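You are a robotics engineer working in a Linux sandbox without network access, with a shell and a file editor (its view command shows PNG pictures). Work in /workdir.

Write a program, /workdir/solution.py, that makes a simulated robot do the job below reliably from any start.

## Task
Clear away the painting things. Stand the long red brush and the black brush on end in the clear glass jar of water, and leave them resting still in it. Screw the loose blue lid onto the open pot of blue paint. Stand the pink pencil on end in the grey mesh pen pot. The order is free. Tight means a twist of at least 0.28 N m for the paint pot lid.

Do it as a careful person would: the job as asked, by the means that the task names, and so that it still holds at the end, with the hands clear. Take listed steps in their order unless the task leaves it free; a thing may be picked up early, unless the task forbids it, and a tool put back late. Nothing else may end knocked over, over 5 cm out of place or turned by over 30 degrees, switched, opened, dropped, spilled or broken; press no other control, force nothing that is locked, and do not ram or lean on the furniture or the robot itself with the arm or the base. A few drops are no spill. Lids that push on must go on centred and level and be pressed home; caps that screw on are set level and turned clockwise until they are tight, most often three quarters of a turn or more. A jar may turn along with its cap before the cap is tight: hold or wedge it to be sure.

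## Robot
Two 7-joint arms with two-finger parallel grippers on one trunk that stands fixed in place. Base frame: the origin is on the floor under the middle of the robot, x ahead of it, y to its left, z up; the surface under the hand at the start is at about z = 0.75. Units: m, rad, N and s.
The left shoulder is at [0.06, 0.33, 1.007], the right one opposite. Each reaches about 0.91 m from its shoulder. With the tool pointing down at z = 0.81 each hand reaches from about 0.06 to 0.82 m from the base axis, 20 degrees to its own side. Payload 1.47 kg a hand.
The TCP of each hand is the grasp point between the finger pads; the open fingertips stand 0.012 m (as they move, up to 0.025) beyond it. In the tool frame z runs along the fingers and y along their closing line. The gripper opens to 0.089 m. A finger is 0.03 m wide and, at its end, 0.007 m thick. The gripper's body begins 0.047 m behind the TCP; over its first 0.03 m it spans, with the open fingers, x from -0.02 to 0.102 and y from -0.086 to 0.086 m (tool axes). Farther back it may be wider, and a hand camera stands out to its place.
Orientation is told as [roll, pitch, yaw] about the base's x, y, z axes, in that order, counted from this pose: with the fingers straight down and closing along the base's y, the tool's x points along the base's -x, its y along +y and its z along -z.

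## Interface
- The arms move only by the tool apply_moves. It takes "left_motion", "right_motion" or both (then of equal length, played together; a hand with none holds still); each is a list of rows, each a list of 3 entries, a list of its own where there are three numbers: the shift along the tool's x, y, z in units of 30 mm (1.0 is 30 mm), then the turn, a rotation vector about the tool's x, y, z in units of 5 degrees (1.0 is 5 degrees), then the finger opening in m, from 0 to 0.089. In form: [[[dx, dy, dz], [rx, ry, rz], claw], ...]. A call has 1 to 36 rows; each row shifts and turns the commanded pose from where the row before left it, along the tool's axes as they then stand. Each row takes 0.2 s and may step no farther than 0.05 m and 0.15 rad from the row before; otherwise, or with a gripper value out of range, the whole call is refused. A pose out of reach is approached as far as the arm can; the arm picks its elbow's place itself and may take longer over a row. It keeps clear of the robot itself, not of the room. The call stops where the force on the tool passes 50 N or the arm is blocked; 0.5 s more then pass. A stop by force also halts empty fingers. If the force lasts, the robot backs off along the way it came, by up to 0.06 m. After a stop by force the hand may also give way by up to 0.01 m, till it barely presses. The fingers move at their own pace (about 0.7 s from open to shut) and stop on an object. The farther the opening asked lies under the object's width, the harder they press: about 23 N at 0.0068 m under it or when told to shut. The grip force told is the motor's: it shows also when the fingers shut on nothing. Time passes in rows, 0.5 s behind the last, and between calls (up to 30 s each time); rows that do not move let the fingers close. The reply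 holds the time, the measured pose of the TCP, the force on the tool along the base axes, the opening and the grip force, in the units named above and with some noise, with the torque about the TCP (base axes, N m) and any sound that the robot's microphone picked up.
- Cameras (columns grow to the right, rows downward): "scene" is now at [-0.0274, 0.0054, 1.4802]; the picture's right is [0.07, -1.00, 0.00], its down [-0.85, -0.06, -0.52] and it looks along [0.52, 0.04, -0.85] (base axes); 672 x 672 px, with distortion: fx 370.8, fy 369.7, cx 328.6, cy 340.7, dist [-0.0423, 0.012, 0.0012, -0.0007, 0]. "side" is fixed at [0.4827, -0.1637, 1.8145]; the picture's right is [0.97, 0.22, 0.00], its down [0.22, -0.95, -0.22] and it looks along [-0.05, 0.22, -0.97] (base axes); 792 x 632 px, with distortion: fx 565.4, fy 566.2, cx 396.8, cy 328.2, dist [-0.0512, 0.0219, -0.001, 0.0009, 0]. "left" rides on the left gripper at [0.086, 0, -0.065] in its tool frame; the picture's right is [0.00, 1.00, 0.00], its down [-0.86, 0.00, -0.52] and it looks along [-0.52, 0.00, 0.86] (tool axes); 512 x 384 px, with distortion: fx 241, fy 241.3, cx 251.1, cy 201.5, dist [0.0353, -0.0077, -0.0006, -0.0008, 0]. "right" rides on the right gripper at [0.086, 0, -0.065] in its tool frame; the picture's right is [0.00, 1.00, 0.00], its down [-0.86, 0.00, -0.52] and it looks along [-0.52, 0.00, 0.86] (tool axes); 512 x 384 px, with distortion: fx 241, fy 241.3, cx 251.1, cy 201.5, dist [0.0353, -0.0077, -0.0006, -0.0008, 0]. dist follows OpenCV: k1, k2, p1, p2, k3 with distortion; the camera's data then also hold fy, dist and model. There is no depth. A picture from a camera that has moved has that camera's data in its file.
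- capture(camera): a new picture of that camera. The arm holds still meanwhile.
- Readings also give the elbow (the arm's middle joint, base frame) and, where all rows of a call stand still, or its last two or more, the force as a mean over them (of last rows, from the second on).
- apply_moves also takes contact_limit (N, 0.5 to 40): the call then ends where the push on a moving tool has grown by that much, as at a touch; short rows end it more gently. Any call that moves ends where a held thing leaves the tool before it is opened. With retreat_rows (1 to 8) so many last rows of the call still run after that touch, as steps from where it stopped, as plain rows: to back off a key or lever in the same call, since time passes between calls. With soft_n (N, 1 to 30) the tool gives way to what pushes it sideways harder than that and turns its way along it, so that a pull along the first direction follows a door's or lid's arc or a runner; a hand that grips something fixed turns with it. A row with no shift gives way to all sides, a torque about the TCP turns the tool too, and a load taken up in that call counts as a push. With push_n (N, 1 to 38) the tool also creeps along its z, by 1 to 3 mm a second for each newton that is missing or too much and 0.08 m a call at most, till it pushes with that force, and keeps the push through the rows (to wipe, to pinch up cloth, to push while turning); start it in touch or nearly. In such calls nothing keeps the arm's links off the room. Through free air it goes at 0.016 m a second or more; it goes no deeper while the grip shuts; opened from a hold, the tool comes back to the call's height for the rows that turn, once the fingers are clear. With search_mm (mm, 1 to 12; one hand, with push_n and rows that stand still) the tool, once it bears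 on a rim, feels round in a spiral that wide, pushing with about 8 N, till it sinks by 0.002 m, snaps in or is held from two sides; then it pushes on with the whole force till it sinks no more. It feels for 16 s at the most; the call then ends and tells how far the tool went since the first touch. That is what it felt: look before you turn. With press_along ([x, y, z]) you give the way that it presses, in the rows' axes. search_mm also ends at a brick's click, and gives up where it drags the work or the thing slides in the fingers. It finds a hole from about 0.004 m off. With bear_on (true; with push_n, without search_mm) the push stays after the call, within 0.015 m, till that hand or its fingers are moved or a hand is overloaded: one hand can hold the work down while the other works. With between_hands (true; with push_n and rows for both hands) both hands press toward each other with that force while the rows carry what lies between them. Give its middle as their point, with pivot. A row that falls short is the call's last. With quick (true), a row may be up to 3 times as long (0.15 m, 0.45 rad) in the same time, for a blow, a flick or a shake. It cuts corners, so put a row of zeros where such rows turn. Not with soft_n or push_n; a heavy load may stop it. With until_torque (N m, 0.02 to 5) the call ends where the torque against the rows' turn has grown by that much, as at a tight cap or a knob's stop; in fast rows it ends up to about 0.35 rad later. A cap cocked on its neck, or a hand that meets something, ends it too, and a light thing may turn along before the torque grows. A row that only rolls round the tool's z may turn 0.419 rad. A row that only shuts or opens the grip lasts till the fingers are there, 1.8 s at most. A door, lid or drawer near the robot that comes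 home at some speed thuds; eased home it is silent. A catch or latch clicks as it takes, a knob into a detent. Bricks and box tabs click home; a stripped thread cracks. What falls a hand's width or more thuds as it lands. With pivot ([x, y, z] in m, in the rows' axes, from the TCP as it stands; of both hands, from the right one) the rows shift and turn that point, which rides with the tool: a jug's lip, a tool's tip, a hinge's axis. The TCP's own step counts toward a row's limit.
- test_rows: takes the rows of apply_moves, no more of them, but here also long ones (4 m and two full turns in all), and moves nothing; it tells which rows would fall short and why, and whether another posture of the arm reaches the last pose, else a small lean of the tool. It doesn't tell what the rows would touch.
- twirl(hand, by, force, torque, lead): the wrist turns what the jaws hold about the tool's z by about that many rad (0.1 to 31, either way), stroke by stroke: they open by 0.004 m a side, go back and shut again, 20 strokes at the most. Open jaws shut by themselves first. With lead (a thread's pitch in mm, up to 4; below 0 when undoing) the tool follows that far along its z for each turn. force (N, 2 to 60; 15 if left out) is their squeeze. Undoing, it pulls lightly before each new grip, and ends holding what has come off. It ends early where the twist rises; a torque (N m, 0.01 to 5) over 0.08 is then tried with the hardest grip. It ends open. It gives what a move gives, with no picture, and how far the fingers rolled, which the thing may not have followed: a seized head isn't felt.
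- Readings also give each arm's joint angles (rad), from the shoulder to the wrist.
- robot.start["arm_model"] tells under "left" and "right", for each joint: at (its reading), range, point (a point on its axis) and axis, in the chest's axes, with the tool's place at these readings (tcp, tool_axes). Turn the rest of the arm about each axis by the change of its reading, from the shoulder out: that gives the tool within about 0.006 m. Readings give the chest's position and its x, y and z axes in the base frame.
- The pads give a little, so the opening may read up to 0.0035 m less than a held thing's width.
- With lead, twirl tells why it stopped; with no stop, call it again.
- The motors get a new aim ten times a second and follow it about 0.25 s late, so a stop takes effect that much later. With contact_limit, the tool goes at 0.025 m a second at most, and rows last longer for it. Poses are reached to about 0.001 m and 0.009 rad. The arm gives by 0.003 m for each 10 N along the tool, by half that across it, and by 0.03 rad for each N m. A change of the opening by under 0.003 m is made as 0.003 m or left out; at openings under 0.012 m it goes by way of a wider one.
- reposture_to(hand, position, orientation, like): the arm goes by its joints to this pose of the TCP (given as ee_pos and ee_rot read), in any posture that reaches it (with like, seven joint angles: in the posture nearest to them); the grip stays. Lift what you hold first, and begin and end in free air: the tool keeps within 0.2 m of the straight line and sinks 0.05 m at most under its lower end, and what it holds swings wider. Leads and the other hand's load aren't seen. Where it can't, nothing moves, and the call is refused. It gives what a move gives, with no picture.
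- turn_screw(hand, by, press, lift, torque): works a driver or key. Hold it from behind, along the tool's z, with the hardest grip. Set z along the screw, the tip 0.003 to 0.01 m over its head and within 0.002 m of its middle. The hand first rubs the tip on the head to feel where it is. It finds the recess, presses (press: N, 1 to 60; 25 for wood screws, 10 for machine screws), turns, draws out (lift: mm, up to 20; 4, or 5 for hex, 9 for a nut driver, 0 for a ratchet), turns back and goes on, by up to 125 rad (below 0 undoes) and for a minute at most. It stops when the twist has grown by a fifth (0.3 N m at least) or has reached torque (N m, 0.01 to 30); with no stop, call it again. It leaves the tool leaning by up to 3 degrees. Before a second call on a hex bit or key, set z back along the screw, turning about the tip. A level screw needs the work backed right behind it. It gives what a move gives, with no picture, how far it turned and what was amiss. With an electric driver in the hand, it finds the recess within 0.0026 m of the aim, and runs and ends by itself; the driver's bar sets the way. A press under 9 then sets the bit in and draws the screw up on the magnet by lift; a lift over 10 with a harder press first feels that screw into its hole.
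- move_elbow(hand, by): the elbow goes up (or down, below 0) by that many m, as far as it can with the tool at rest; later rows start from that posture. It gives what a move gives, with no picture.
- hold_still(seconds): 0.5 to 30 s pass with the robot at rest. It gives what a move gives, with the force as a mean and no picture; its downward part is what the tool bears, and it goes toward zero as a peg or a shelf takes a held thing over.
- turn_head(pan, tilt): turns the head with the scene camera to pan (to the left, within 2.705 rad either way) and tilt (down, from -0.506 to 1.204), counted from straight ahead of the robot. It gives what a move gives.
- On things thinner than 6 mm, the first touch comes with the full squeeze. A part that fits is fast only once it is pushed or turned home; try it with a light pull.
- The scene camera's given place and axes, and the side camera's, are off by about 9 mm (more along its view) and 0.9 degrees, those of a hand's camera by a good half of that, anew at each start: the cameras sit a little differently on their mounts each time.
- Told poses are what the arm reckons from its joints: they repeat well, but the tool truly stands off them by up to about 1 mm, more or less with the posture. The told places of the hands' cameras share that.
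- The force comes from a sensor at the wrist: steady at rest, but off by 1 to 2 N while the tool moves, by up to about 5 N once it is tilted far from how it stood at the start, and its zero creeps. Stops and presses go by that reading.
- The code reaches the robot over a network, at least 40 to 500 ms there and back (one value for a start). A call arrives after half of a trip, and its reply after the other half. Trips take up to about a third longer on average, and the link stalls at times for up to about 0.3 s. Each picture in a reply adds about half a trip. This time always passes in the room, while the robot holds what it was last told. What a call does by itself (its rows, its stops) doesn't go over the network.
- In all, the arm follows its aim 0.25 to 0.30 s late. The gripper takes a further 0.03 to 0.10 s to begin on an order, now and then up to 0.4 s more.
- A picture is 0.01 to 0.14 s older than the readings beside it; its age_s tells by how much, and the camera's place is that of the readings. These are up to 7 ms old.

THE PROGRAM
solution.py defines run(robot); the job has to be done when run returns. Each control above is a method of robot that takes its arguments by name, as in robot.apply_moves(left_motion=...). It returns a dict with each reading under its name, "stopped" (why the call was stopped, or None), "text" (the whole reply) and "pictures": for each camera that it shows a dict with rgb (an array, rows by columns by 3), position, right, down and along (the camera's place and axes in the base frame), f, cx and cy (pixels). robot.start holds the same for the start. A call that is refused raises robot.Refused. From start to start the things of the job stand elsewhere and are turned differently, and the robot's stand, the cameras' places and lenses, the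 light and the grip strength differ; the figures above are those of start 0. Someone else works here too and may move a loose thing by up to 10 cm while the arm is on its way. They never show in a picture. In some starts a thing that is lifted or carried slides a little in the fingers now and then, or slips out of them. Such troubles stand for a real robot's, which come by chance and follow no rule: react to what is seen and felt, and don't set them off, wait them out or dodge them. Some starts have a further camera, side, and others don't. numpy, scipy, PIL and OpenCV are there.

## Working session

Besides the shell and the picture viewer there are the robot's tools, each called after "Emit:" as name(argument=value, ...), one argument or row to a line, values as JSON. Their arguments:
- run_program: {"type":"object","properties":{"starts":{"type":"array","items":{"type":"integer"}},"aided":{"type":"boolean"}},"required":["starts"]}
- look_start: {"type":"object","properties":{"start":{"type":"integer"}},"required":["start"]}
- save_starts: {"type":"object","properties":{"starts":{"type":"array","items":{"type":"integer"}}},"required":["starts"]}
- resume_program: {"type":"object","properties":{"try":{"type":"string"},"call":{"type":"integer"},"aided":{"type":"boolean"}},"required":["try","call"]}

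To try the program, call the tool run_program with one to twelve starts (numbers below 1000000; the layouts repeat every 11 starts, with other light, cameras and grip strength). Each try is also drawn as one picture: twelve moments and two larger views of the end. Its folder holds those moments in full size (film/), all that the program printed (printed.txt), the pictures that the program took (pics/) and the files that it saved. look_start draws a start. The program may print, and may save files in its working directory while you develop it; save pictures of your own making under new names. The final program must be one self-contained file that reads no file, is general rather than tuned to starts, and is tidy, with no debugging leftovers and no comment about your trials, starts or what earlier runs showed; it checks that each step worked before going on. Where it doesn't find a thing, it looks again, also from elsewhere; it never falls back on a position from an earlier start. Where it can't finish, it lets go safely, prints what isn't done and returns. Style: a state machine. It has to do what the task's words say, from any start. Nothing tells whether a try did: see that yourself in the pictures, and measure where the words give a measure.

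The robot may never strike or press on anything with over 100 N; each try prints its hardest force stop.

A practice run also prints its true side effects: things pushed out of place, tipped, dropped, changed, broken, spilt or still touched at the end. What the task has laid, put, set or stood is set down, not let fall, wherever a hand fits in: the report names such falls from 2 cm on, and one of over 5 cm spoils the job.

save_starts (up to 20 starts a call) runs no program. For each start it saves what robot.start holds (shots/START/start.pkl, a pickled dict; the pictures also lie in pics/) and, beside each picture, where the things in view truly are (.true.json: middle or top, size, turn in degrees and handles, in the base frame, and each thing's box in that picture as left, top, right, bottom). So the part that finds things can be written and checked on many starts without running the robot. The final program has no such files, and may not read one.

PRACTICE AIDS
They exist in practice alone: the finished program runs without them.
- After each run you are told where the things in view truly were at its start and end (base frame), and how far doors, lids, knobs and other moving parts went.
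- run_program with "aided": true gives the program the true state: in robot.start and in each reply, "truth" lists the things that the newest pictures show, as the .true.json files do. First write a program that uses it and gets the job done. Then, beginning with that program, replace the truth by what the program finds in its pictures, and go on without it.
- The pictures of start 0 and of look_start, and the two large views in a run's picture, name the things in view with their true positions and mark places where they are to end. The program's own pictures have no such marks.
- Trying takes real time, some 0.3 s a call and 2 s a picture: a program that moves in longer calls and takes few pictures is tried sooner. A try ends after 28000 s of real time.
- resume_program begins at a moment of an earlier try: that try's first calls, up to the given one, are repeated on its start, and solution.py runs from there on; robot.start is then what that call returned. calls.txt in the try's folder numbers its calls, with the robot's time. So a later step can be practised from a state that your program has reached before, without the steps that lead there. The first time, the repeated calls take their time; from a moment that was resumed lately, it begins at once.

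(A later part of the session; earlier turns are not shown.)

```bash
cd /workdir && cat src/30_scene.py src/40_view.py
```

```text
# ------------------------------------------------------------------------ what is where

Round = namedtuple("Round", "radius height bore floor")
ROUNDS = {
    "jar": Round(0.033, 0.088, 0.029, 0.004),
    "pen pot": Round(0.040, 0.098, 0.037, 0.004),
    "open pot": Round(0.026, 0.050, 0.0, 0.0),
    "closed pot": Round(0.026, 0.056, 0.0, 0.0),
    "lid": Round(0.024, 0.012, 0.0, 0.0),
}
Slender = namedtuple("Slender", "length radius grips vessel either_end")
STICKS = {
    "pencil": Slender(0.150, 0.0035, (0.132, 0.126), "pen pot", True),
    "black brush": Slender(0.180, 0.0036, (0.116, 0.124, 0.110), "jar", False),
    "red brush": Slender(0.225, 0.0046, (0.126, 0.138, 0.116), "jar", False),
}
CLUTTER_HEIGHT = 0.035
NEAR_EDGE = 0.46


class Stick(namedtuple("Stick", "foot top")):
    """A brush or pencil by its two ends. The foot of a brush is the tip of its bristles."""

    @property
    def direction(self):
        return unit(self.top - self.foot)

    @property
    def middle(self):
        return (self.foot + self.top) / 2

    def point(self, from_foot):
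        return self.foot + np.multiply.outer(from_foot, self.direction)

    @property
    def stands(self):
        return self.direction[2] > 0.6

    def reversed(self):
        return Stick(self.top, self.foot)

    def balls(self, radius):
        return np.array(ball_chain(self.foot, self.top, radius, 30))


def cylinder_distance(points, xy, radius, top):
    outward = np.hypot(points[..., 0] - xy[0], points[..., 1] - xy[1]) - radius
    upward = points[..., 2] - top
    return np.hypot(np.maximum(outward, 0), np.maximum(upward, 0)) + np.minimum(np.maximum(outward, upward), 0)


class Scene:
    """The things of the job as last seen, and everything else that the arms must keep off."""

    def __init__(self):
        self.rounds = {}
        self.sticks = {}
        self.clutter = None

    def move_round(self, name, xy):
        """Notes a round thing's new place. What stands in it has gone along."""
        shift = np.append(xy - self.rounds[name], 0.0)
        self.rounds[name] = xy
        for inside, stick in self.sticks.items():
            if stick.stands and STICKS[inside].vessel == name:
                self.sticks[inside] = Stick(stick.foot + shift, stick.top + shift)

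    def balls(self, ignore=()):
        """The round things, roughly, as balls."""
        chains = [ball_chain(at_height(xy, 0.01), at_height(xy, ROUNDS[name].height - 0.01), ROUNDS[name].radius, 4)
                  for name, xy in self.rounds.items() if name not in ignore]
        return np.reshape(chains, (-1, 4)) + (0, 0, 0, 0.004)

    def clearance(self, balls, ignore=()):
        """The least gap between the balls (last two axes) and whatever is not ignored."""
        points = balls[..., :3]
        gaps = [cylinder_distance(points, (-0.03, 0.0), 0.08, 1.6)]
        if "table" not in ignore:
            gaps.append(points[..., 2] - TABLE)
        gaps += [cylinder_distance(points, xy, ROUNDS[name].radius, TABLE + ROUNDS[name].height)
                 for name, xy in self.rounds.items() if name not in ignore]
        gaps += [segment_distance(points, *stick) - STICKS[name].radius
                 for name, stick in self.sticks.items() if name not in ignore]
        return (np.min(gaps, axis=0) - balls[..., 3]).min(axis=-1)

    def clutter_gap(self, balls):
        """Like clearance, to whatever on the table is not bare wood and no thing of the job."""
        above = np.maximum(balls[..., 2] - TABLE - CLUTTER_HEIGHT, 0)
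        return (np.hypot(self.clutter.distance(balls), above) - balls[..., 3]).min(axis=-1)

    def tightness(self, shape, poses, least, wanted, ignore=()):
        """The cost of moving the balls through the poses: infinite with a gap under the least."""
        path = subdivide(poses, 0.015, 0.12)
        balls = place_balls(shape, np.array([a.p for a in path]), np.array([a.R for a in path]))
        gap = self.clearance(balls, ignore).min()
        if gap < least:
            return math.inf
        return squeeze(gap, wanted) + 0.5 * squeeze(max(self.clutter_gap(balls).min(), 0.0), 0.012)


def squeeze(gap, wanted):
    """The cost of passing nearer to something than wanted."""
    return 3.0 * np.maximum(0.0, 1.0 - gap / wanted) ** 2


def gap_between(balls, others):
    """The least gap between the balls (last two axes) and one set of others."""
    gaps = np.full(balls.shape[:-1], np.inf)
    for radius in np.unique(others[:, 3]):
        near, _ = cKDTree(others[others[:, 3] == radius, :3]).query(balls[..., :3], distance_upper_bound=0.3)
        gaps = np.minimum(gaps, near - radius)
    return (gaps - balls[..., 3]).min(axis=-1)


# ----------------------------------------------------------------------------- planning

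Route = namedtuple("Route", "cost poses detail")
Plan = namedtuple("Plan", "cost arm route postures")
USUAL_POSTURE = np.array([0.4, 0.2, -0.2, 1.9, 0.0, 1.0, 0.0])
POSTURE_SPREAD = np.array([0.7, 0.5, 0.7, 0.4, 1.1, 0.6, 1.8])


class Planner:
    """Chooses among routes (tool poses joined by straight lines) and travels to their start."""

    def __init__(self, body, scene):
        self.body, self.scene = body, scene
        self.random = np.random.default_rng(0)

    def plans(self, arm, routes, most=48, tries=14):
        """The routes that the arm can follow, the best first, each with its postures."""
        routes = sorted((route for route in routes if route.cost < math.inf), key=lambda route: route.cost)
        for first in range(0, len(routes), most):
            found = self._follow(arm, routes[first:first + most], tries)
            if found:
                return found
        return []

    def _follow(self, arm, routes, tries):
        kinematics = arm.kinematics
        count = len(routes) * tries
        postures = USUAL_POSTURE + self.random.normal(size=(count, 7)) * POSTURE_SPREAD
        postures[::tries] = arm.posture
        postures = np.clip(postures, kinematics.low + 0.1, kinematics.high - 0.1)
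        alive, strain, passed = np.ones(count, bool), np.zeros(count), []
        for k in range(len(routes[0].poses)):
            p = np.repeat([route.poses[k].p for route in routes], tries, axis=0)
            R = np.repeat([route.poses[k].R for route in routes], tries, axis=0)
            before = postures
            postures, reached = kinematics.solve(p, R, postures, 8 if k else 25)
            points, axes, _, _ = kinematics.forward(postures)
            room = self.scene.clearance(kinematics.link_balls(points, axes))
            margin = kinematics.limit_margin(postures)
            alive &= reached & (margin > 0.12) & (room > 0.012) & (postures[:, 3] > 0.52)
            alive &= (postures[:, 3] < 2.85) & (points[:, 3, 2] > TABLE + 0.25)
            if k:
                alive &= np.abs(postures - before).max(axis=1) < 1.2
            strain = np.maximum(strain, 2.0 * np.maximum(0, 0.5 - margin) + 15 * np.maximum(0, 0.06 - room)
                                + 3.0 * (1.32 - points[:, 3, 2]) + 0.12 * np.abs(postures[:, 2])
                                + 1.5 * np.maximum(0, 0.12 - arm.side * points[:, 3, 1])
                                + 0.8 * np.maximum(0, np.abs(postures[:, 3] - 1.8) - 0.6)
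                                + 0.6 * np.maximum(0, np.abs(postures[:, 4]) - 1.5))
            passed.append(postures)
        passed = np.stack(passed, axis=1)
        cost = strain + 0.03 * np.abs(passed[:, 0] - arm.posture).sum(axis=1)
        cost = np.where(alive, cost, np.inf).reshape(len(routes), tries)
        found = [Plan(route.cost + cost[i].min(), arm, route, passed[i * tries + cost[i].argmin()])
                 for i, route in enumerate(routes) if np.isfinite(cost[i].min())]
        return sorted(found, key=lambda plan: plan.cost)

    def arm_balls(self, arm, postures, opening=None):
        points, axes, p, R = arm.kinematics.forward(postures)
        return np.concatenate([Kinematics.link_balls(points, axes), place_balls(arm.shape(opening), p, R)], axis=1)

    def room(self, arm, postures):
        """How far the whole arm keeps from the scene, the other arm and its own base."""
        balls = self.arm_balls(arm, postures)
        room = np.minimum(self.scene.clearance(balls), gap_between(balls, self.body.other(arm).balls()))
        far_end = balls[:, 7:]
        for each in self.body.arms.values():
            base = cylinder_distance(far_end, each.kinematics.shoulder, 0.075, each.kinematics.shoulder[2] + 0.07)
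            room = np.minimum(room, (base - far_end[..., 3]).min(axis=1))
        reach = (np.hypot(balls[..., 0] - 0.2, 0.8 * balls[..., 1]) + balls[..., 3]).max(axis=1)
        return np.minimum(room, 0.8 - reach)

    def _leg_is_free(self, arm, a, b):
        postures = np.linspace(a, b, 3 + int(np.abs(b - a).max() / 0.05))
        room = self.room(arm, postures)
        steps = np.arange(len(room))
        wanted = np.minimum(0.04, np.minimum(room[0] + 0.004 * steps, room[-1] + 0.004 * steps[::-1]) - 0.006)
        return bool(np.all(room >= wanted))

    def _raised(self, arm, posture, by):
        _, _, p, R = arm.kinematics.forward(posture[None])
        raised, reached = arm.kinematics.solve(p + by * UP, R, posture[None], 12)
        return [raised[0]] if reached[0] else []

    def _ways(self, arm, goal):
        start = arm.posture
        yield [goal]
        for by in (0.07, 0.15):
            out, into = self._raised(arm, start, by), self._raised(arm, goal, by)
            yield from (out + [goal], into + [goal], out + into + [goal])
        kinematics = arm.kinematics
        for spread in np.linspace(0.15, 0.7, 40):
            via = (start + goal) / 2 + self.random.normal(size=7) * spread
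            via[1] -= 0.3
            via = np.clip(via, kinematics.low + 0.15, kinematics.high - 0.15)
            if self.room(arm, via[None])[0] > 0.05:
                yield from ([via, goal], out + [via] + into + [goal])

    def travel(self, plan):
        """Takes the arm to the start of the plan's route. Returns False if no way is free."""
        arm, goal = plan.arm, plan.postures[0]
        if self.room(arm, goal[None])[0] < 0.008:
            return False
        for way in self._ways(arm, goal):
            if all(self._leg_is_free(arm, a, b) for a, b in zip([arm.posture] + way, way)):
                return all(arm.swing(via) for via in way[:-1]) and arm.swing(goal, plan.route.poses[0])
        return False

    def begin(self, plans, what):
        """Travels to the start of the best plan that the robot agrees to, and returns that plan."""
        for plan in plans[:6]:
            if self.travel(plan) and (len(plan.route.poses) < 2 or plan.arm.reaches(*plan.route.poses[1:])):
                return plan
        raise Setback(f"found no way to {what}")

    def park(self, arm):
        """Puts the arm out of the way, high at its own side."""
        place = np.array([0.34, 0.50 * arm.side, TABLE + 0.33])
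        if np.linalg.norm(arm.pose.p - place) > 0.01:
            routes = [Route(0.0, [Pose(place, tool_axes(-UP, heading(rad(a))))], None) for a in range(0, 360, 45)]
            self.begin(self.plans(arm, routes), f"park the {arm.name} arm")


# ----------------------------------------------------------------------------- pictures

Sighting = namedtuple("Sighting", "score place")
Tint = namedtuple("Tint", "mask image")
COARSE = 4
# A shade tells how much lighter, bluer and pinker than the wood something is; so much it varies on one thing.
SHADE_SPREAD = np.array([0.3, 0.13, 0.08])
GLARE = np.array([0.6, 0.45, 0.0]) / SHADE_SPREAD
SHADOW = np.array([-0.8, -0.15, 0.0]) / SHADE_SPREAD


class View:
    """A picture from a hand's camera, its colours told relative to the wood of the table."""

    def __init__(self, picture, correction, robot_balls):
        self.focal = np.array([picture["f"], picture.get("fy", picture["f"])])
        self.centre = np.array([picture["cx"], picture["cy"]])
        self.distortion = np.array(picture.get("dist", np.zeros(5)), float)
        axes = np.column_stack([picture["right"], picture["down"], picture["along"]])
        self.told = Pose(np.array(picture["position"]), Rotation.from_matrix(axes).as_matrix())
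        self.camera = corrected(self.told, correction)
        colour = cv2.GaussianBlur(np.asarray(picture["rgb"], np.float32), (0, 0), 0.6)
        self.size = np.array(colour.shape[1::-1])
        self.grid = np.moveaxis(np.mgrid[:self.size[1]:COARSE, :self.size[0]:COARSE][::-1], 0, -1) + COARSE // 2
        self.robot_depth = ball_depth(self.camera.p, self.rays(self.grid), robot_balls)
        logs = np.log(colour + 8.0)
        red, green, blue = np.moveaxis(logs - self._wood(logs), 2, 0)
        shades = np.dstack([(red + green + blue) / 3, blue - red, 0.55 * red - green + 0.45 * blue])
        self.shades = (shades / SHADE_SPREAD).astype(np.float32)
        light, cool, rosy = np.moveaxis(cv2.GaussianBlur(shades, (0, 0), 0.9), 2, 0)
        blueness = (colour[..., 2] - colour[..., 0]) / 100
        self.shaded_paint = (0.45 * colour[..., 2] - colour[..., 0]) / 60
        self.tints = {
            "paint": Tint((cool > 0.72) | (blueness > 0.45), blueness),
            "grey": Tint((np.abs(cool - 0.5) < 0.25) & (np.abs(rosy) < 0.05), cool / 0.3),
            "water": Tint((np.abs(cool - 0.35) < 0.3) & (rosy < -0.008), (cool - 10 * rosy - 0.2 * light) / 0.4),
        }

    def _wood(self, logs):
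        spots, logs = self.on_level(self.grid, 0.0), logs[COARSE // 2::COARSE, COARSE // 2::COARSE]
        table = (np.abs(spots[..., 0] - 0.65) < 0.2) & (np.abs(spots[..., 1]) < 0.6) & np.isinf(self.robot_depth)
        brown = table & (logs[..., 0] - logs[..., 2] > 0.2)
        logs = logs[brown] if brown.sum() > 100 else logs.reshape(-1, 3)
        return np.median(logs - logs[:, 1:2], axis=0) + np.median(logs[:, 1])

    def _bent(self, flat):
        x, y = flat[..., 0], flat[..., 1]
        k1, k2, p1, p2, k3 = self.distortion
        r2 = x * x + y * y
        radial = 1 + r2 * (k1 + r2 * (k2 + r2 * k3))
        return np.stack([x * radial + 2 * p1 * x * y + p2 * (r2 + 2 * x * x),
                         y * radial + p1 * (r2 + 2 * y * y) + 2 * p2 * x * y], axis=-1)

    def rays(self, pixels):
        flat = bent = (pixels - self.centre) / self.focal
        for _ in range(5):
            flat = flat + bent - self._bent(flat)
        return unit(np.concatenate([flat, np.ones_like(flat[..., :1])], axis=-1)) @ self.camera.R.T

    def on_level(self, pixels, height):
        """Where the pixels' rays meet the level at that height over the table."""
        rays = self.rays(pixels)
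        return self.camera.p + rays * (TABLE + height - self.camera.p[2]) / np.minimum(rays[..., 2:], -1e-3)

    def project(self, points):
        local = self.camera.local(points)
        flat = np.clip(local[..., :2] / np.maximum(local[..., 2:], 1e-3), -1.6, 1.6)
        return self._bent(flat) * self.focal + self.centre

    def shows(self, points, pixels):
        """Whether the points, at these pixels, lie in the picture and in front of the robot."""
        inside = np.clip(pixels, 2, self.size - 3)
        cells = (inside / COARSE).astype(int)
        return np.all(inside == pixels, axis=-1) & (
            np.linalg.norm(points - self.camera.p, axis=-1) < self.robot_depth[cells[..., 1], cells[..., 0]])

    def spots(self, mask, height):
        """The places over the table, at that height, where the mask is set."""
        chosen = sample(mask, self.grid).astype(bool) & np.isinf(self.robot_depth)
        spots = self.on_level(self.grid, height)[chosen]
        return spots[on_table(spots)]


def glaring(shade):
    return shade + 0.25 * (GLARE - shade)


def on_table(points):
    return (np.abs(points[..., 0] - 0.58) < 0.25) & (np.abs(points[..., 1]) < 0.68)


def corrected(camera, correction):
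    """The camera shifted and turned from its told place to where it truly sits."""
    return Pose(camera.world(correction[:3]), camera.R @ rotation(correction[3:]))


def sample(image, pixels):
    """The image between its pixels."""
    count = pixels.size // 2
    places = np.resize(pixels.astype(np.float32), (count // 1000 + 1, 1000, 2))
    values = cv2.remap(image.astype(np.float32, copy=False), places, None, cv2.INTER_LINEAR, None, cv2.BORDER_REPLICATE)
    return values.reshape(-1, *image.shape[2:])[:count].reshape(pixels.shape[:-1] + image.shape[2:])


def ball_depth(eye, rays, balls):
    """How far each ray goes till it meets one of the balls."""
    centres = balls[:, :3] - eye
    along = rays @ centres.T
    hit = (np.sum(centres ** 2, axis=1) - along ** 2 < (balls[:, 3] + 0.002) ** 2) & (along > 0)
    return np.where(hit, along, np.inf).min(axis=-1, initial=np.inf)


def unseen(tool, points, balls):
    """Which of the points the camera of a hand at that pose would miss, past the picture's edge or behind a ball."""
    camera = Pose(tool.world(CAMERA_PLACE), tool.R @ CAMERA_AXES)
    local = camera.local(points)
    return (np.any(np.abs(local[:, :2]) > local[:, 2:] * (0.95, 0.7), axis=1)
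            | (ball_depth(camera.p, unit(points - camera.p), balls) < np.linalg.norm(local, axis=1)))


def viewpoint(target, distance, elevation, azimuth, roll):
    """The tool pose from which the camera has the target a little above its picture's middle."""
    along = -(math.cos(elevation) * heading(azimuth) + math.sin(elevation) * UP)
    camera = tool_axes(along, heading(azimuth + math.pi / 2)) @ rotation([0, 0, roll]) @ rotation([rad(-7), 0, 0])
    R = camera @ CAMERA_AXES.T
    return Pose(target - distance * along - R @ CAMERA_PLACE, R)
```

```bash
cd /workdir && cat src/50_finding.py src/55_stickfinding.py src/57_reading.py
```

```text
FARTHEST_MOVE = 0.13


def best(sightings):
    return max(filter(None, sightings), key=lambda seen: seen.score, default=None)


def climb(score, starts, steps, rounds):
    """Pattern search from each start (a row of numbers), in shrinking steps. Returns the scores and the rows."""
    moves = np.array(list(itertools.product(*[(0, -step, step) if step else (0,) for step in steps])))
    for k in range(rounds):
        trials = starts[:, None] + moves * 0.7 ** k
        scores = score(trials.reshape(-1, len(steps))).reshape(len(starts), -1)
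        starts = trials[np.arange(len(starts)), scores.argmax(axis=1)]
    return scores.max(axis=1), starts


def best_few(scores, rows, apart, count):
    """The rows with the best scores that lie apart from each other."""
    chosen = []
    while len(chosen) < count and len(rows):
        chosen.append(rows[scores.argmax()])
        others = np.any(np.abs(rows - chosen[-1]) > apart, axis=1)
        scores, rows = scores[others], rows[others]
    return np.array(chosen)


# ------------------------------------------------------------------ finding round things

# A face is a level disc at a height. Its near edge shows a skirt lower, and is not always a sharp one.
Face = namedtuple("Face", "colour radius height skirt sharp_all_round")
FACES = {
    "jar": Face("water", 0.0300, 0.045, 0.002, True),
    "pen pot": Face("grey", 0.0412, 0.010, 0.006, True),
    "open pot": Face("paint", 0.0239, 0.039, 0.006, False),
    "closed pot": Face("paint", 0.0238, 0.0533, 0.020, False),
    "lid": Face("paint", 0.0238, 0.0113, 0.0094, True),
}
LID_IN_FINGERS = FACES["lid"]._replace(radius=0.0236, skirt=0.011)
LID_IN_FINGERS_ON_POT = FACES["closed pot"]._replace(radius=0.0232)
SPOKES = ring(np.zeros(3), 1.0, 48)
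MOUNT_SPREAD = np.array([0.002] * 3 + [0.003] * 3)
Rim = namedtuple("Rim", "offsets edges normals")
Fit = namedtuple("Fit", "score place rim")
Disc = namedtuple("Disc", "centre tilt")


def outline(view, face, centres, spokes):
    """The outline of a face round the middles of its top, and which of its points are on the near side."""
    points = centres[..., None, :] + face.radius * spokes
    near = np.sum(spokes * (view.camera.p - points), axis=-1) > 0
    return points - near[..., None] * face.skirt * UP, near


def face_contrast(view, face, centres, gap):
    """How well the face stands out at each of the centres, measured a gap inside and outside of its outline."""
    points, _ = outline(view, face, centres, SPOKES[::2])
    pixels = view.project(points)
    step = gap / face.radius * (pixels - pixels.mean(axis=-2, keepdims=True))
    coloured, image = view.tints[face.colour]
    falls = np.tanh(sample(image, pixels - step) - sample(image, pixels + step))
    return np.mean(view.shows(points, pixels) * sample(coloured, pixels - step) * falls, axis=-1)


def find_edges(image, pixels, normals, reach):
    """The outermost steep fall of the image along each normal: where it is and how deep."""
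    steps = np.arange(-reach - 2.5, reach + 2.6, 0.5)
    profile = sample(image, pixels[:, None] + steps[:, None] * normals[:, None])
    falls, steps = profile[:, :-2] - profile[:, 2:], steps[1:-1]
    inner = falls[:, 4:-4]
    steep = (inner >= 0.5 * inner.max(axis=1, keepdims=True)) & (inner >= falls[:, 3:-5])
    peaks = len(steps) - 5 - steep[:, ::-1].argmax(axis=1)
    window = np.abs(np.arange(len(steps)) - peaks[:, None]) <= 4
    weights = np.maximum(falls - 0.3 * falls[np.arange(len(falls)), peaks][:, None], 1e-9) * window
    return pixels + normals * (weights @ steps / weights.sum(axis=1))[:, None], np.sum(falls * window, axis=1) / 2


def rim_misses(view, rim, centre):
    return np.sum((view.project(centre + rim.offsets) - rim.edges) * rim.normals, axis=1)


def fit_face(view, face, centre, free=np.eye(3)[:2], in_hand=False):
    """Fits the face's outline to the picture's edges by moving it in the free directions.

    Returns the share of the outline that fits, the middle of the face's top and the edges found."""
    coloured, image = view.tints[face.colour]
    for reach in (5, 3, 2):
        points, near = outline(view, face, centre, SPOKES)
        pixels = view.project(points)
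        normals = unit(view.project(points + 0.001 * np.cross(UP, SPOKES)) - pixels)[:, ::-1] * (-1, 1)
        edges, falls = find_edges(image, pixels, normals, reach)
        if face.colour == "paint":
            edges[near], falls[near] = find_edges(view.shaded_paint, pixels[near], normals[near], reach)
        wanted = ~near | face.sharp_all_round
        shown = wanted & (view.shows(points, pixels) | in_hand)
        good = shown & (falls > (0.2 if in_hand else 0.4)) & (sample(coloured, edges - 2.5 * normals) > 0.3)
        rim = Rim((points - centre)[good], edges[good], normals[good])
        if good.sum() < 10:
            return Fit(0.0, centre, rim)
        fit = least_squares(lambda by: rim_misses(view, rim, centre + by @ free), np.zeros(len(free)),
                            x_scale=0.001, loss="cauchy", f_scale=0.5)
        centre = centre + fit.x @ free
    fitting = np.abs(fit.fun) < (0.8 if face.colour == "paint" else 1.2)
    return Fit(fitting.sum() / max(shown.sum(), 0.85 * wanted.sum()), centre, rim)


def evenness(view, centre):
    """About 1 on the lid's plain top, much less on the open pot, whose clear neck breaks the blue."""
    blue = sample(view.tints["paint"].image, view.project(centre + np.linspace(0.013, 0.0205, 8)[:, None, None] * SPOKES))
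    return np.percentile(blue.min(axis=0) / np.maximum(blue.max(axis=0), 0.05), 40)


def is_right_blue(view, name, centre):
    """Tells the lid, the open pot and the closed pot apart, by their heights and their tops."""
    height = fit_face(view, FACES[name], centre, np.eye(3)).place[2]
    if abs(height - centre[2]) > 0.003 + 0.03 * np.linalg.norm(view.camera.p - centre):
        return False
    return evenness(view, centre) < 0.85 if name == "open pot" else evenness(view, centre) > 0.66


def find_round(view, name, near=None, least=0.55):
    """The best sighting of the round thing, if need be not far from where it was, or None."""
    face = FACES[name]
    spots = view.spots(cv2.blur(view.tints[face.colour].mask.astype(np.float32), (15, 15)) > 0.2, face.height)
    if near is not None:
        spots = spots[np.linalg.norm(spots[:, :2] - near, axis=1) < FARTHEST_MOVE]
    if not len(spots):
        return None
    spots = best_few(face_contrast(view, face, spots, 0.006), spots, 0.02, 5)
    if near is not None:
        spots = np.vstack([spots, at_height(near, face.height)])
    contrasts, spots = climb(lambda trials: face_contrast(view, face, trials, 0.003), spots, (0.003, 0.003, 0), 5)
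    fits = [fit_face(view, face, spot) for spot in spots[contrasts > 0.15]]
    return best(Sighting(fit.score, fit.place[:2]) for fit in fits
                if fit.score > least and (face.colour != "paint" or is_right_blue(view, name, fit.place)))


def fit_lid(view, guess, face):
    """The middle of the lid's top and the lid's tilt, seen from close by. None if it is not near the guess."""
    starts = guess + np.array(list(itertools.product((-0.008, 0.0, 0.008), repeat=3)))
    _, starts = climb(lambda trials: face_contrast(view, face, trials, 0.003), starts, (0.002,) * 3, 4)
    starts = np.vstack([guess, best_few(face_contrast(view, face, starts, 0.0015), starts, 0.003, 3)])
    fit = best(fit_face(view, face, start, np.eye(3), in_hand=True) for start in starts)
    if fit.score < 0.55 or np.linalg.norm(fit.place - guess) > 0.02:
        return None

    def misses(trial):
        tilted = fit.rim._replace(offsets=fit.rim.offsets @ rotation([*trial[3:], 0]).T)
        return np.append(rim_misses(view, tilted, trial[:3]), trial[3:] / rad(3))

    tilted = least_squares(misses, [*fit.place, 0, 0], x_scale=[0.001] * 3 + [0.02] * 2, loss="cauchy", f_scale=0.5).x
    return Disc(fit.place + (ROUNDS["lid"].height - FACES["lid"].height) * UP, np.linalg.norm(tilted[3:]))


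def fit_mount(views, lid):
    """How the camera sits off its told place, from views of the lid. None if they do not agree."""
    rims = []
    for view in views:
        spots = view.spots(view.tints["paint"].mask, FACES["lid"].height)
        spots = spots[np.linalg.norm(spots[:, :2] - lid, axis=1) < 0.04]
        if not len(spots):
            return None
        fit = fit_face(view, FACES["lid"], best_few(face_contrast(view, FACES["lid"], spots, 0.004), spots, 0, 1)[0], np.eye(3))
        if fit.score < 0.7:
            return None
        rims.append(fit.rim)

    def misses(trial):
        for view in views:
            view.camera = corrected(view.told, trial[:6])
        top = at_height(trial[6:], FACES["lid"].height)
        return np.concatenate([rim_misses(view, rim, top) for view, rim in zip(views, rims)] + [trial[:6] / MOUNT_SPREAD])

    fit = least_squares(misses, [0] * 6 + [*lid], x_scale=[*MOUNT_SPREAD, 0.004, 0.004], loss="soft_l1")
    return fit.x[:6] if np.std(fit.fun) < 1.0 else None


# ----------------------------------------------------------------------- finding sticks

SHADES = {"pink": (0.03, 0.09, 0.42), "red": (-0.5, -0.43, 0.41), "black": (-0.88, 0.31, 0.01),
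          "metal": (-0.15, 0.29, 0.0), "hair": (-0.47, -0.34, -0.04)}
Pattern = namedtuple("Pattern", "places radii shades weights")


def pattern(name, parts):
    """Probes along a stick's parts, and past its ends, where nothing like its handle may be.

    A part has a start and an end (shares of the length), a radius at each (shares of the largest) and a shade."""
    length, radius = STICKS[name].length, STICKS[name].radius
    rows = [(place * length, size * radius, *SHADES[shade], 1.0) for start, end, first, last, shade in parts
            for place, size in np.linspace((start, first), (end, last), 1 + math.ceil((end - start) * length / 0.005))]
    rows += [(place, *rows[-1][1:5], -1.0) for past in (0.003, 0.008, 0.014) for place in (-past, length + past)]
    rows = np.array(rows)
    return Pattern(rows[:, 0], rows[:, 1], rows[:, 2:5] / SHADE_SPREAD, rows[:, 5] / np.sum(rows[:, 5] > 0))


def brush_parts(handle):
    return ((0.04, 0.10, 0.4, 0.6, "hair"), (0.125, 0.24, 0.6, 0.72, "metal"),
            (0.26, 0.39, 0.8, 1.0, handle), (0.415, 0.99, 1.0, 0.42, handle))


PATTERNS = {
    "pencil": pattern("pencil", ((0.013, 0.027, 0.15, 0.2, "pink"), (0.127, 0.987, 1.0, 1.0, "pink"))),
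    "black brush": pattern("black brush", brush_parts("black")),
    "red brush": pattern("red brush", brush_parts("red")),
}


def stick_match(view, name, feet, directions, flipped=False):
    """How much better a stick in each of these places explains the picture than its surroundings do; 1 at most."""
    places, radii, shades, weights = PATTERNS[name]
    points = feet[:, None] + (STICKS[name].length - places if flipped else places)[:, None] * directions[:, None]
    pixels = view.project(points)
    normals = unit(view.project(points + 0.001 * directions[:, None]) - pixels + 1e-9)[..., ::-1] * (-1, 1)
    half = (radii * view.focal[0] / np.maximum(view.camera.local(points)[..., 2], 0.03))[..., None]
    inside, left, right = sample(view.shades, pixels + np.multiply.outer((0, -1, 1), (1.15 * half + 3) * normals))
    cover = erf(half / 1.9)
    expected = cover * shades + (1 - cover) * (left + right) / 2
    within = segment_distance(inside, expected, glaring(expected)) ** 2
    without = segment_distance(inside, left, right) ** 2
    doubt = 1.2 + 0.5 * np.sum((left - right) ** 2, axis=-1)
    evidence = np.maximum((without - within) / (without + within + doubt), np.where(weights > 0, -0.3, 0.0))
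    return (evidence * view.shows(points, pixels)) @ weights


def stick_sighting(name, scores, feet, directions):
    k = scores.argmax()
    return Sighting(scores[k], Stick(feet[k], feet[k] + STICKS[name].length * directions[k]))


def handle_spots(view, name):
    """Places on the table where something narrow has the handle's shade, the likeliest first."""
    shade = PATTERNS[name].shades[-1]
    likeness = 1 - segment_distance(cv2.blur(view.shades, (2, 2)), shade, glaring(shade)) / np.linalg.norm(shade)
    narrow = cv2.morphologyEx(np.maximum(likeness, 0), cv2.MORPH_TOPHAT, np.ones((17, 17)))
    pixels = np.argwhere(narrow > 0.3)[np.argsort(-narrow[narrow > 0.3]), ::-1]
    spots = view.on_level(pixels, STICKS[name].radius)
    spots = spots[on_table(spots) & view.shows(spots, pixels)]
    return spots[np.sort(np.unique(np.round(spots / 0.006), axis=0, return_index=True)[1])]


def find_lying(view, name, near=None, least=0.45):
    """The best sighting of the stick on the table, if need be not far from where it was, or None."""
    def lying(rows):
        directions = np.column_stack([np.cos(rows[:, 2]), np.sin(rows[:, 2]), np.zeros(len(rows))])
        middles = np.column_stack([rows[:, :2], np.full(len(rows), TABLE + 0.85 * STICKS[name].radius)])
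        return middles - directions * STICKS[name].length / 2, directions

    def match(rows):
        feet, directions = lying(rows)
        return stick_match(view, name, feet, directions) * on_table(rows)

    spots = handle_spots(view, name)
    if near is not None:
        spots = spots[segment_distance(spots, *near) < FARTHEST_MOVE]
    if not len(spots):
        return None
    rows = np.array([(*spot[:2], angle) for spot in spots[:250] for angle in around(6)])
    _, rows = climb(match, best_few(match(rows), rows, (0.015, 0.015, 0.3), 8), (0.0015, 0.0015, 0.025), 4)
    rows = np.array([(x + by * math.cos(angle), y + by * math.sin(angle), angle + turn) for x, y, angle in rows
                     for by in np.arange(-0.09, 0.09, 0.002) for turn in (0, math.pi)])
    scores, rows = climb(match, best_few(match(rows), rows, (0.004, 0.004, 0.1), 6), (0.001, 0.001, 0.012), 6)
    seen = stick_sighting(name, scores, *lying(rows))
    return seen if seen.score > least else None


def standing_match(views, name, feet, directions):
    """The views' sum of stick_match. The pencil may stand on either end."""
    return np.max([sum(stick_match(view, name, feet, directions, flipped) for view in views)
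                   for flipped in (False, True)[:1 + STICKS[name].either_end]], axis=0)


def find_standing(views, name, xy, least=0.25):
    """The stick as it best fits all the views if it stands in its vessel at that place, or None."""
    vessel = ROUNDS[STICKS[name].vessel]
    room = vessel.bore - 0.5 * STICKS[name].radius

    def standing(rows):
        offsets = rows.reshape(-1, 2, 2)
        offsets = room * offsets / np.maximum(np.linalg.norm(offsets, axis=2, keepdims=True), 1.0)
        feet, mouths = (at_height(xy, height) + offsets[:, k] @ np.eye(3)[:2]
                        for k, height in enumerate((vessel.floor, vessel.height)))
        return feet, unit(mouths - feet)

    def match(rows):
        feet, directions = standing(rows)
        return standing_match(views, name, feet, directions) - 0.2 * (directions[:, 2] - 0.85)

    feet = np.vstack([ring(0.0, 1.0, 24), ring(0.0, 0.6, 14), ring(0.0, 0.25, 5)])[:, :2]
    rows = np.array([(*foot, *mouth) for foot in feet for mouth in ring(0.0, 0.95, 60)[:, :2]])
    scores, rows = climb(match, best_few(match(rows), rows, 0.3, 6), (0.12, 0.12, 0.07, 0.07), 6)
    seen = stick_sighting(name, scores, *standing(rows))
    return seen if seen.score > least else None


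def find_held(view, name, tool, guess, flipped, least=0.17):
    """The stick between the fingers of the hand at that pose, in its tool frame, or None. It may have slid."""
    def held(rows):
        directions = np.column_stack([np.cos(rows[:, 0]), np.zeros(len(rows)), np.sin(rows[:, 0])])
        return np.outer(rows[:, 1], UP) - rows[:, 2:] * directions, directions

    def match(rows):
        feet, directions = held(rows)
        return (stick_match(view, name, tool.world(feet), directions @ tool.R.T, flipped)
                - 0.5 * np.linalg.norm(feet - guess.foot, axis=1))

    grip = -guess.foot[0] / guess.direction[0]
    rows = np.array([(angle, depth, grip) for angle in np.radians(np.arange(-60, 61, 1.5))
                     for depth in np.arange(0.0, 0.029, 0.002)])
    _, rows = climb(match, best_few(match(rows), rows, (0.1, 0.006, 1), 5), (0.015, 0.001, 0), 3)
    rows = np.vstack([rows + (0, 0, by) for by in np.arange(-0.03, 0.031, 0.002)])
    scores, rows = climb(match, best_few(match(rows), rows, (0.05, 0.004, 0.004), 4), (0.01, 0.001, 0.001), 5)
    seen = stick_sighting(name, scores, *held(rows))
    return seen if seen.score > least else None


# --------------------------------------------------------------------- reading the table


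def agreed(sightings):
    """The best of the sightings of a round thing that most views agree with."""
    sightings = list(filter(None, sightings))
    return best(Sighting(seen.score + sum(other.score for other in sightings
                                          if np.linalg.norm(other.place - seen.place) < 0.02), seen.place)
                for seen in sightings)


def read_rounds(views):
    found = {name: agreed(find_round(view, name) for view in views) for name in ROUNDS}
    found.pop("open pot" if found["closed pot"] and not found["lid"] else "closed pot")
    return {name: seen.place for name, seen in found.items() if seen}


def lies_free(stick, rounds):
    """What seems to lie through a vessel is a standing stick, seen from above."""
    return all(segment_distance(at_height(xy, 0.0), *stick) > ROUNDS[name].radius - 0.004
               for name, xy in rounds.items())


def read_stick(views, name, rounds):
    """The stick, lying or standing in its vessel, whichever fits all the views better. None if neither fits."""
    sightings = filter(None, (find_lying(view, name) for view in views))
    seen = best(seen for seen in sightings if lies_free(seen.place, rounds))
    if seen:
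        total = sum(stick_match(view, name, seen.place.foot[None], seen.place.direction[None])[0] for view in views)
        seen = Sighting(max(seen.score, total), seen.place)
    if STICKS[name].vessel in rounds:
        seen = best([seen, find_standing(views, name, rounds[STICKS[name].vessel])])
    return seen


class Clutter:
    """A map of whatever is on the table and is neither wood nor a thing of the job."""
    CELL = 0.005
    CORNER = np.array([NEAR_EDGE, -0.7])

    def __init__(self, views, scene):
        cells = np.moveaxis(np.mgrid[:280, :100][::-1], 0, -1) * self.CELL + self.CORNER
        points = np.dstack([cells, np.full(cells.shape[:2], TABLE)])
        seen = np.zeros(cells.shape[:2], bool)
        bare = scene.clearance(np.pad(points, ((0, 0), (0, 0), (0, 1)))[..., None, :], ("table",)) < 0.008
        for view in views:
            pixels = view.project(points)
            shades = sample(cv2.GaussianBlur(view.shades, (0, 0), 1.0), pixels)
            behind = np.isfinite(ball_depth(view.camera.p, unit(points - view.camera.p), scene.balls()))
            shown = view.shows(points, pixels) & ~behind
            seen |= shown
            for light in (SHADOW, 0.5 * GLARE):
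                bare |= shown & (segment_distance(shades, 0.0, light) < 0.9)
        odd = cv2.morphologyEx((seen & ~bare).astype(np.uint8), cv2.MORPH_OPEN, np.ones((2, 2)))
        self.distances = self.CELL * np.minimum(cv2.distanceTransform(1 - odd, cv2.DIST_L2, 3), 100)

    def distance(self, points):
        outside = np.maximum(NEAR_EDGE - points[..., 0], 0.0)
        return sample(self.distances, (points[..., :2] - self.CORNER) / self.CELL) + outside
```

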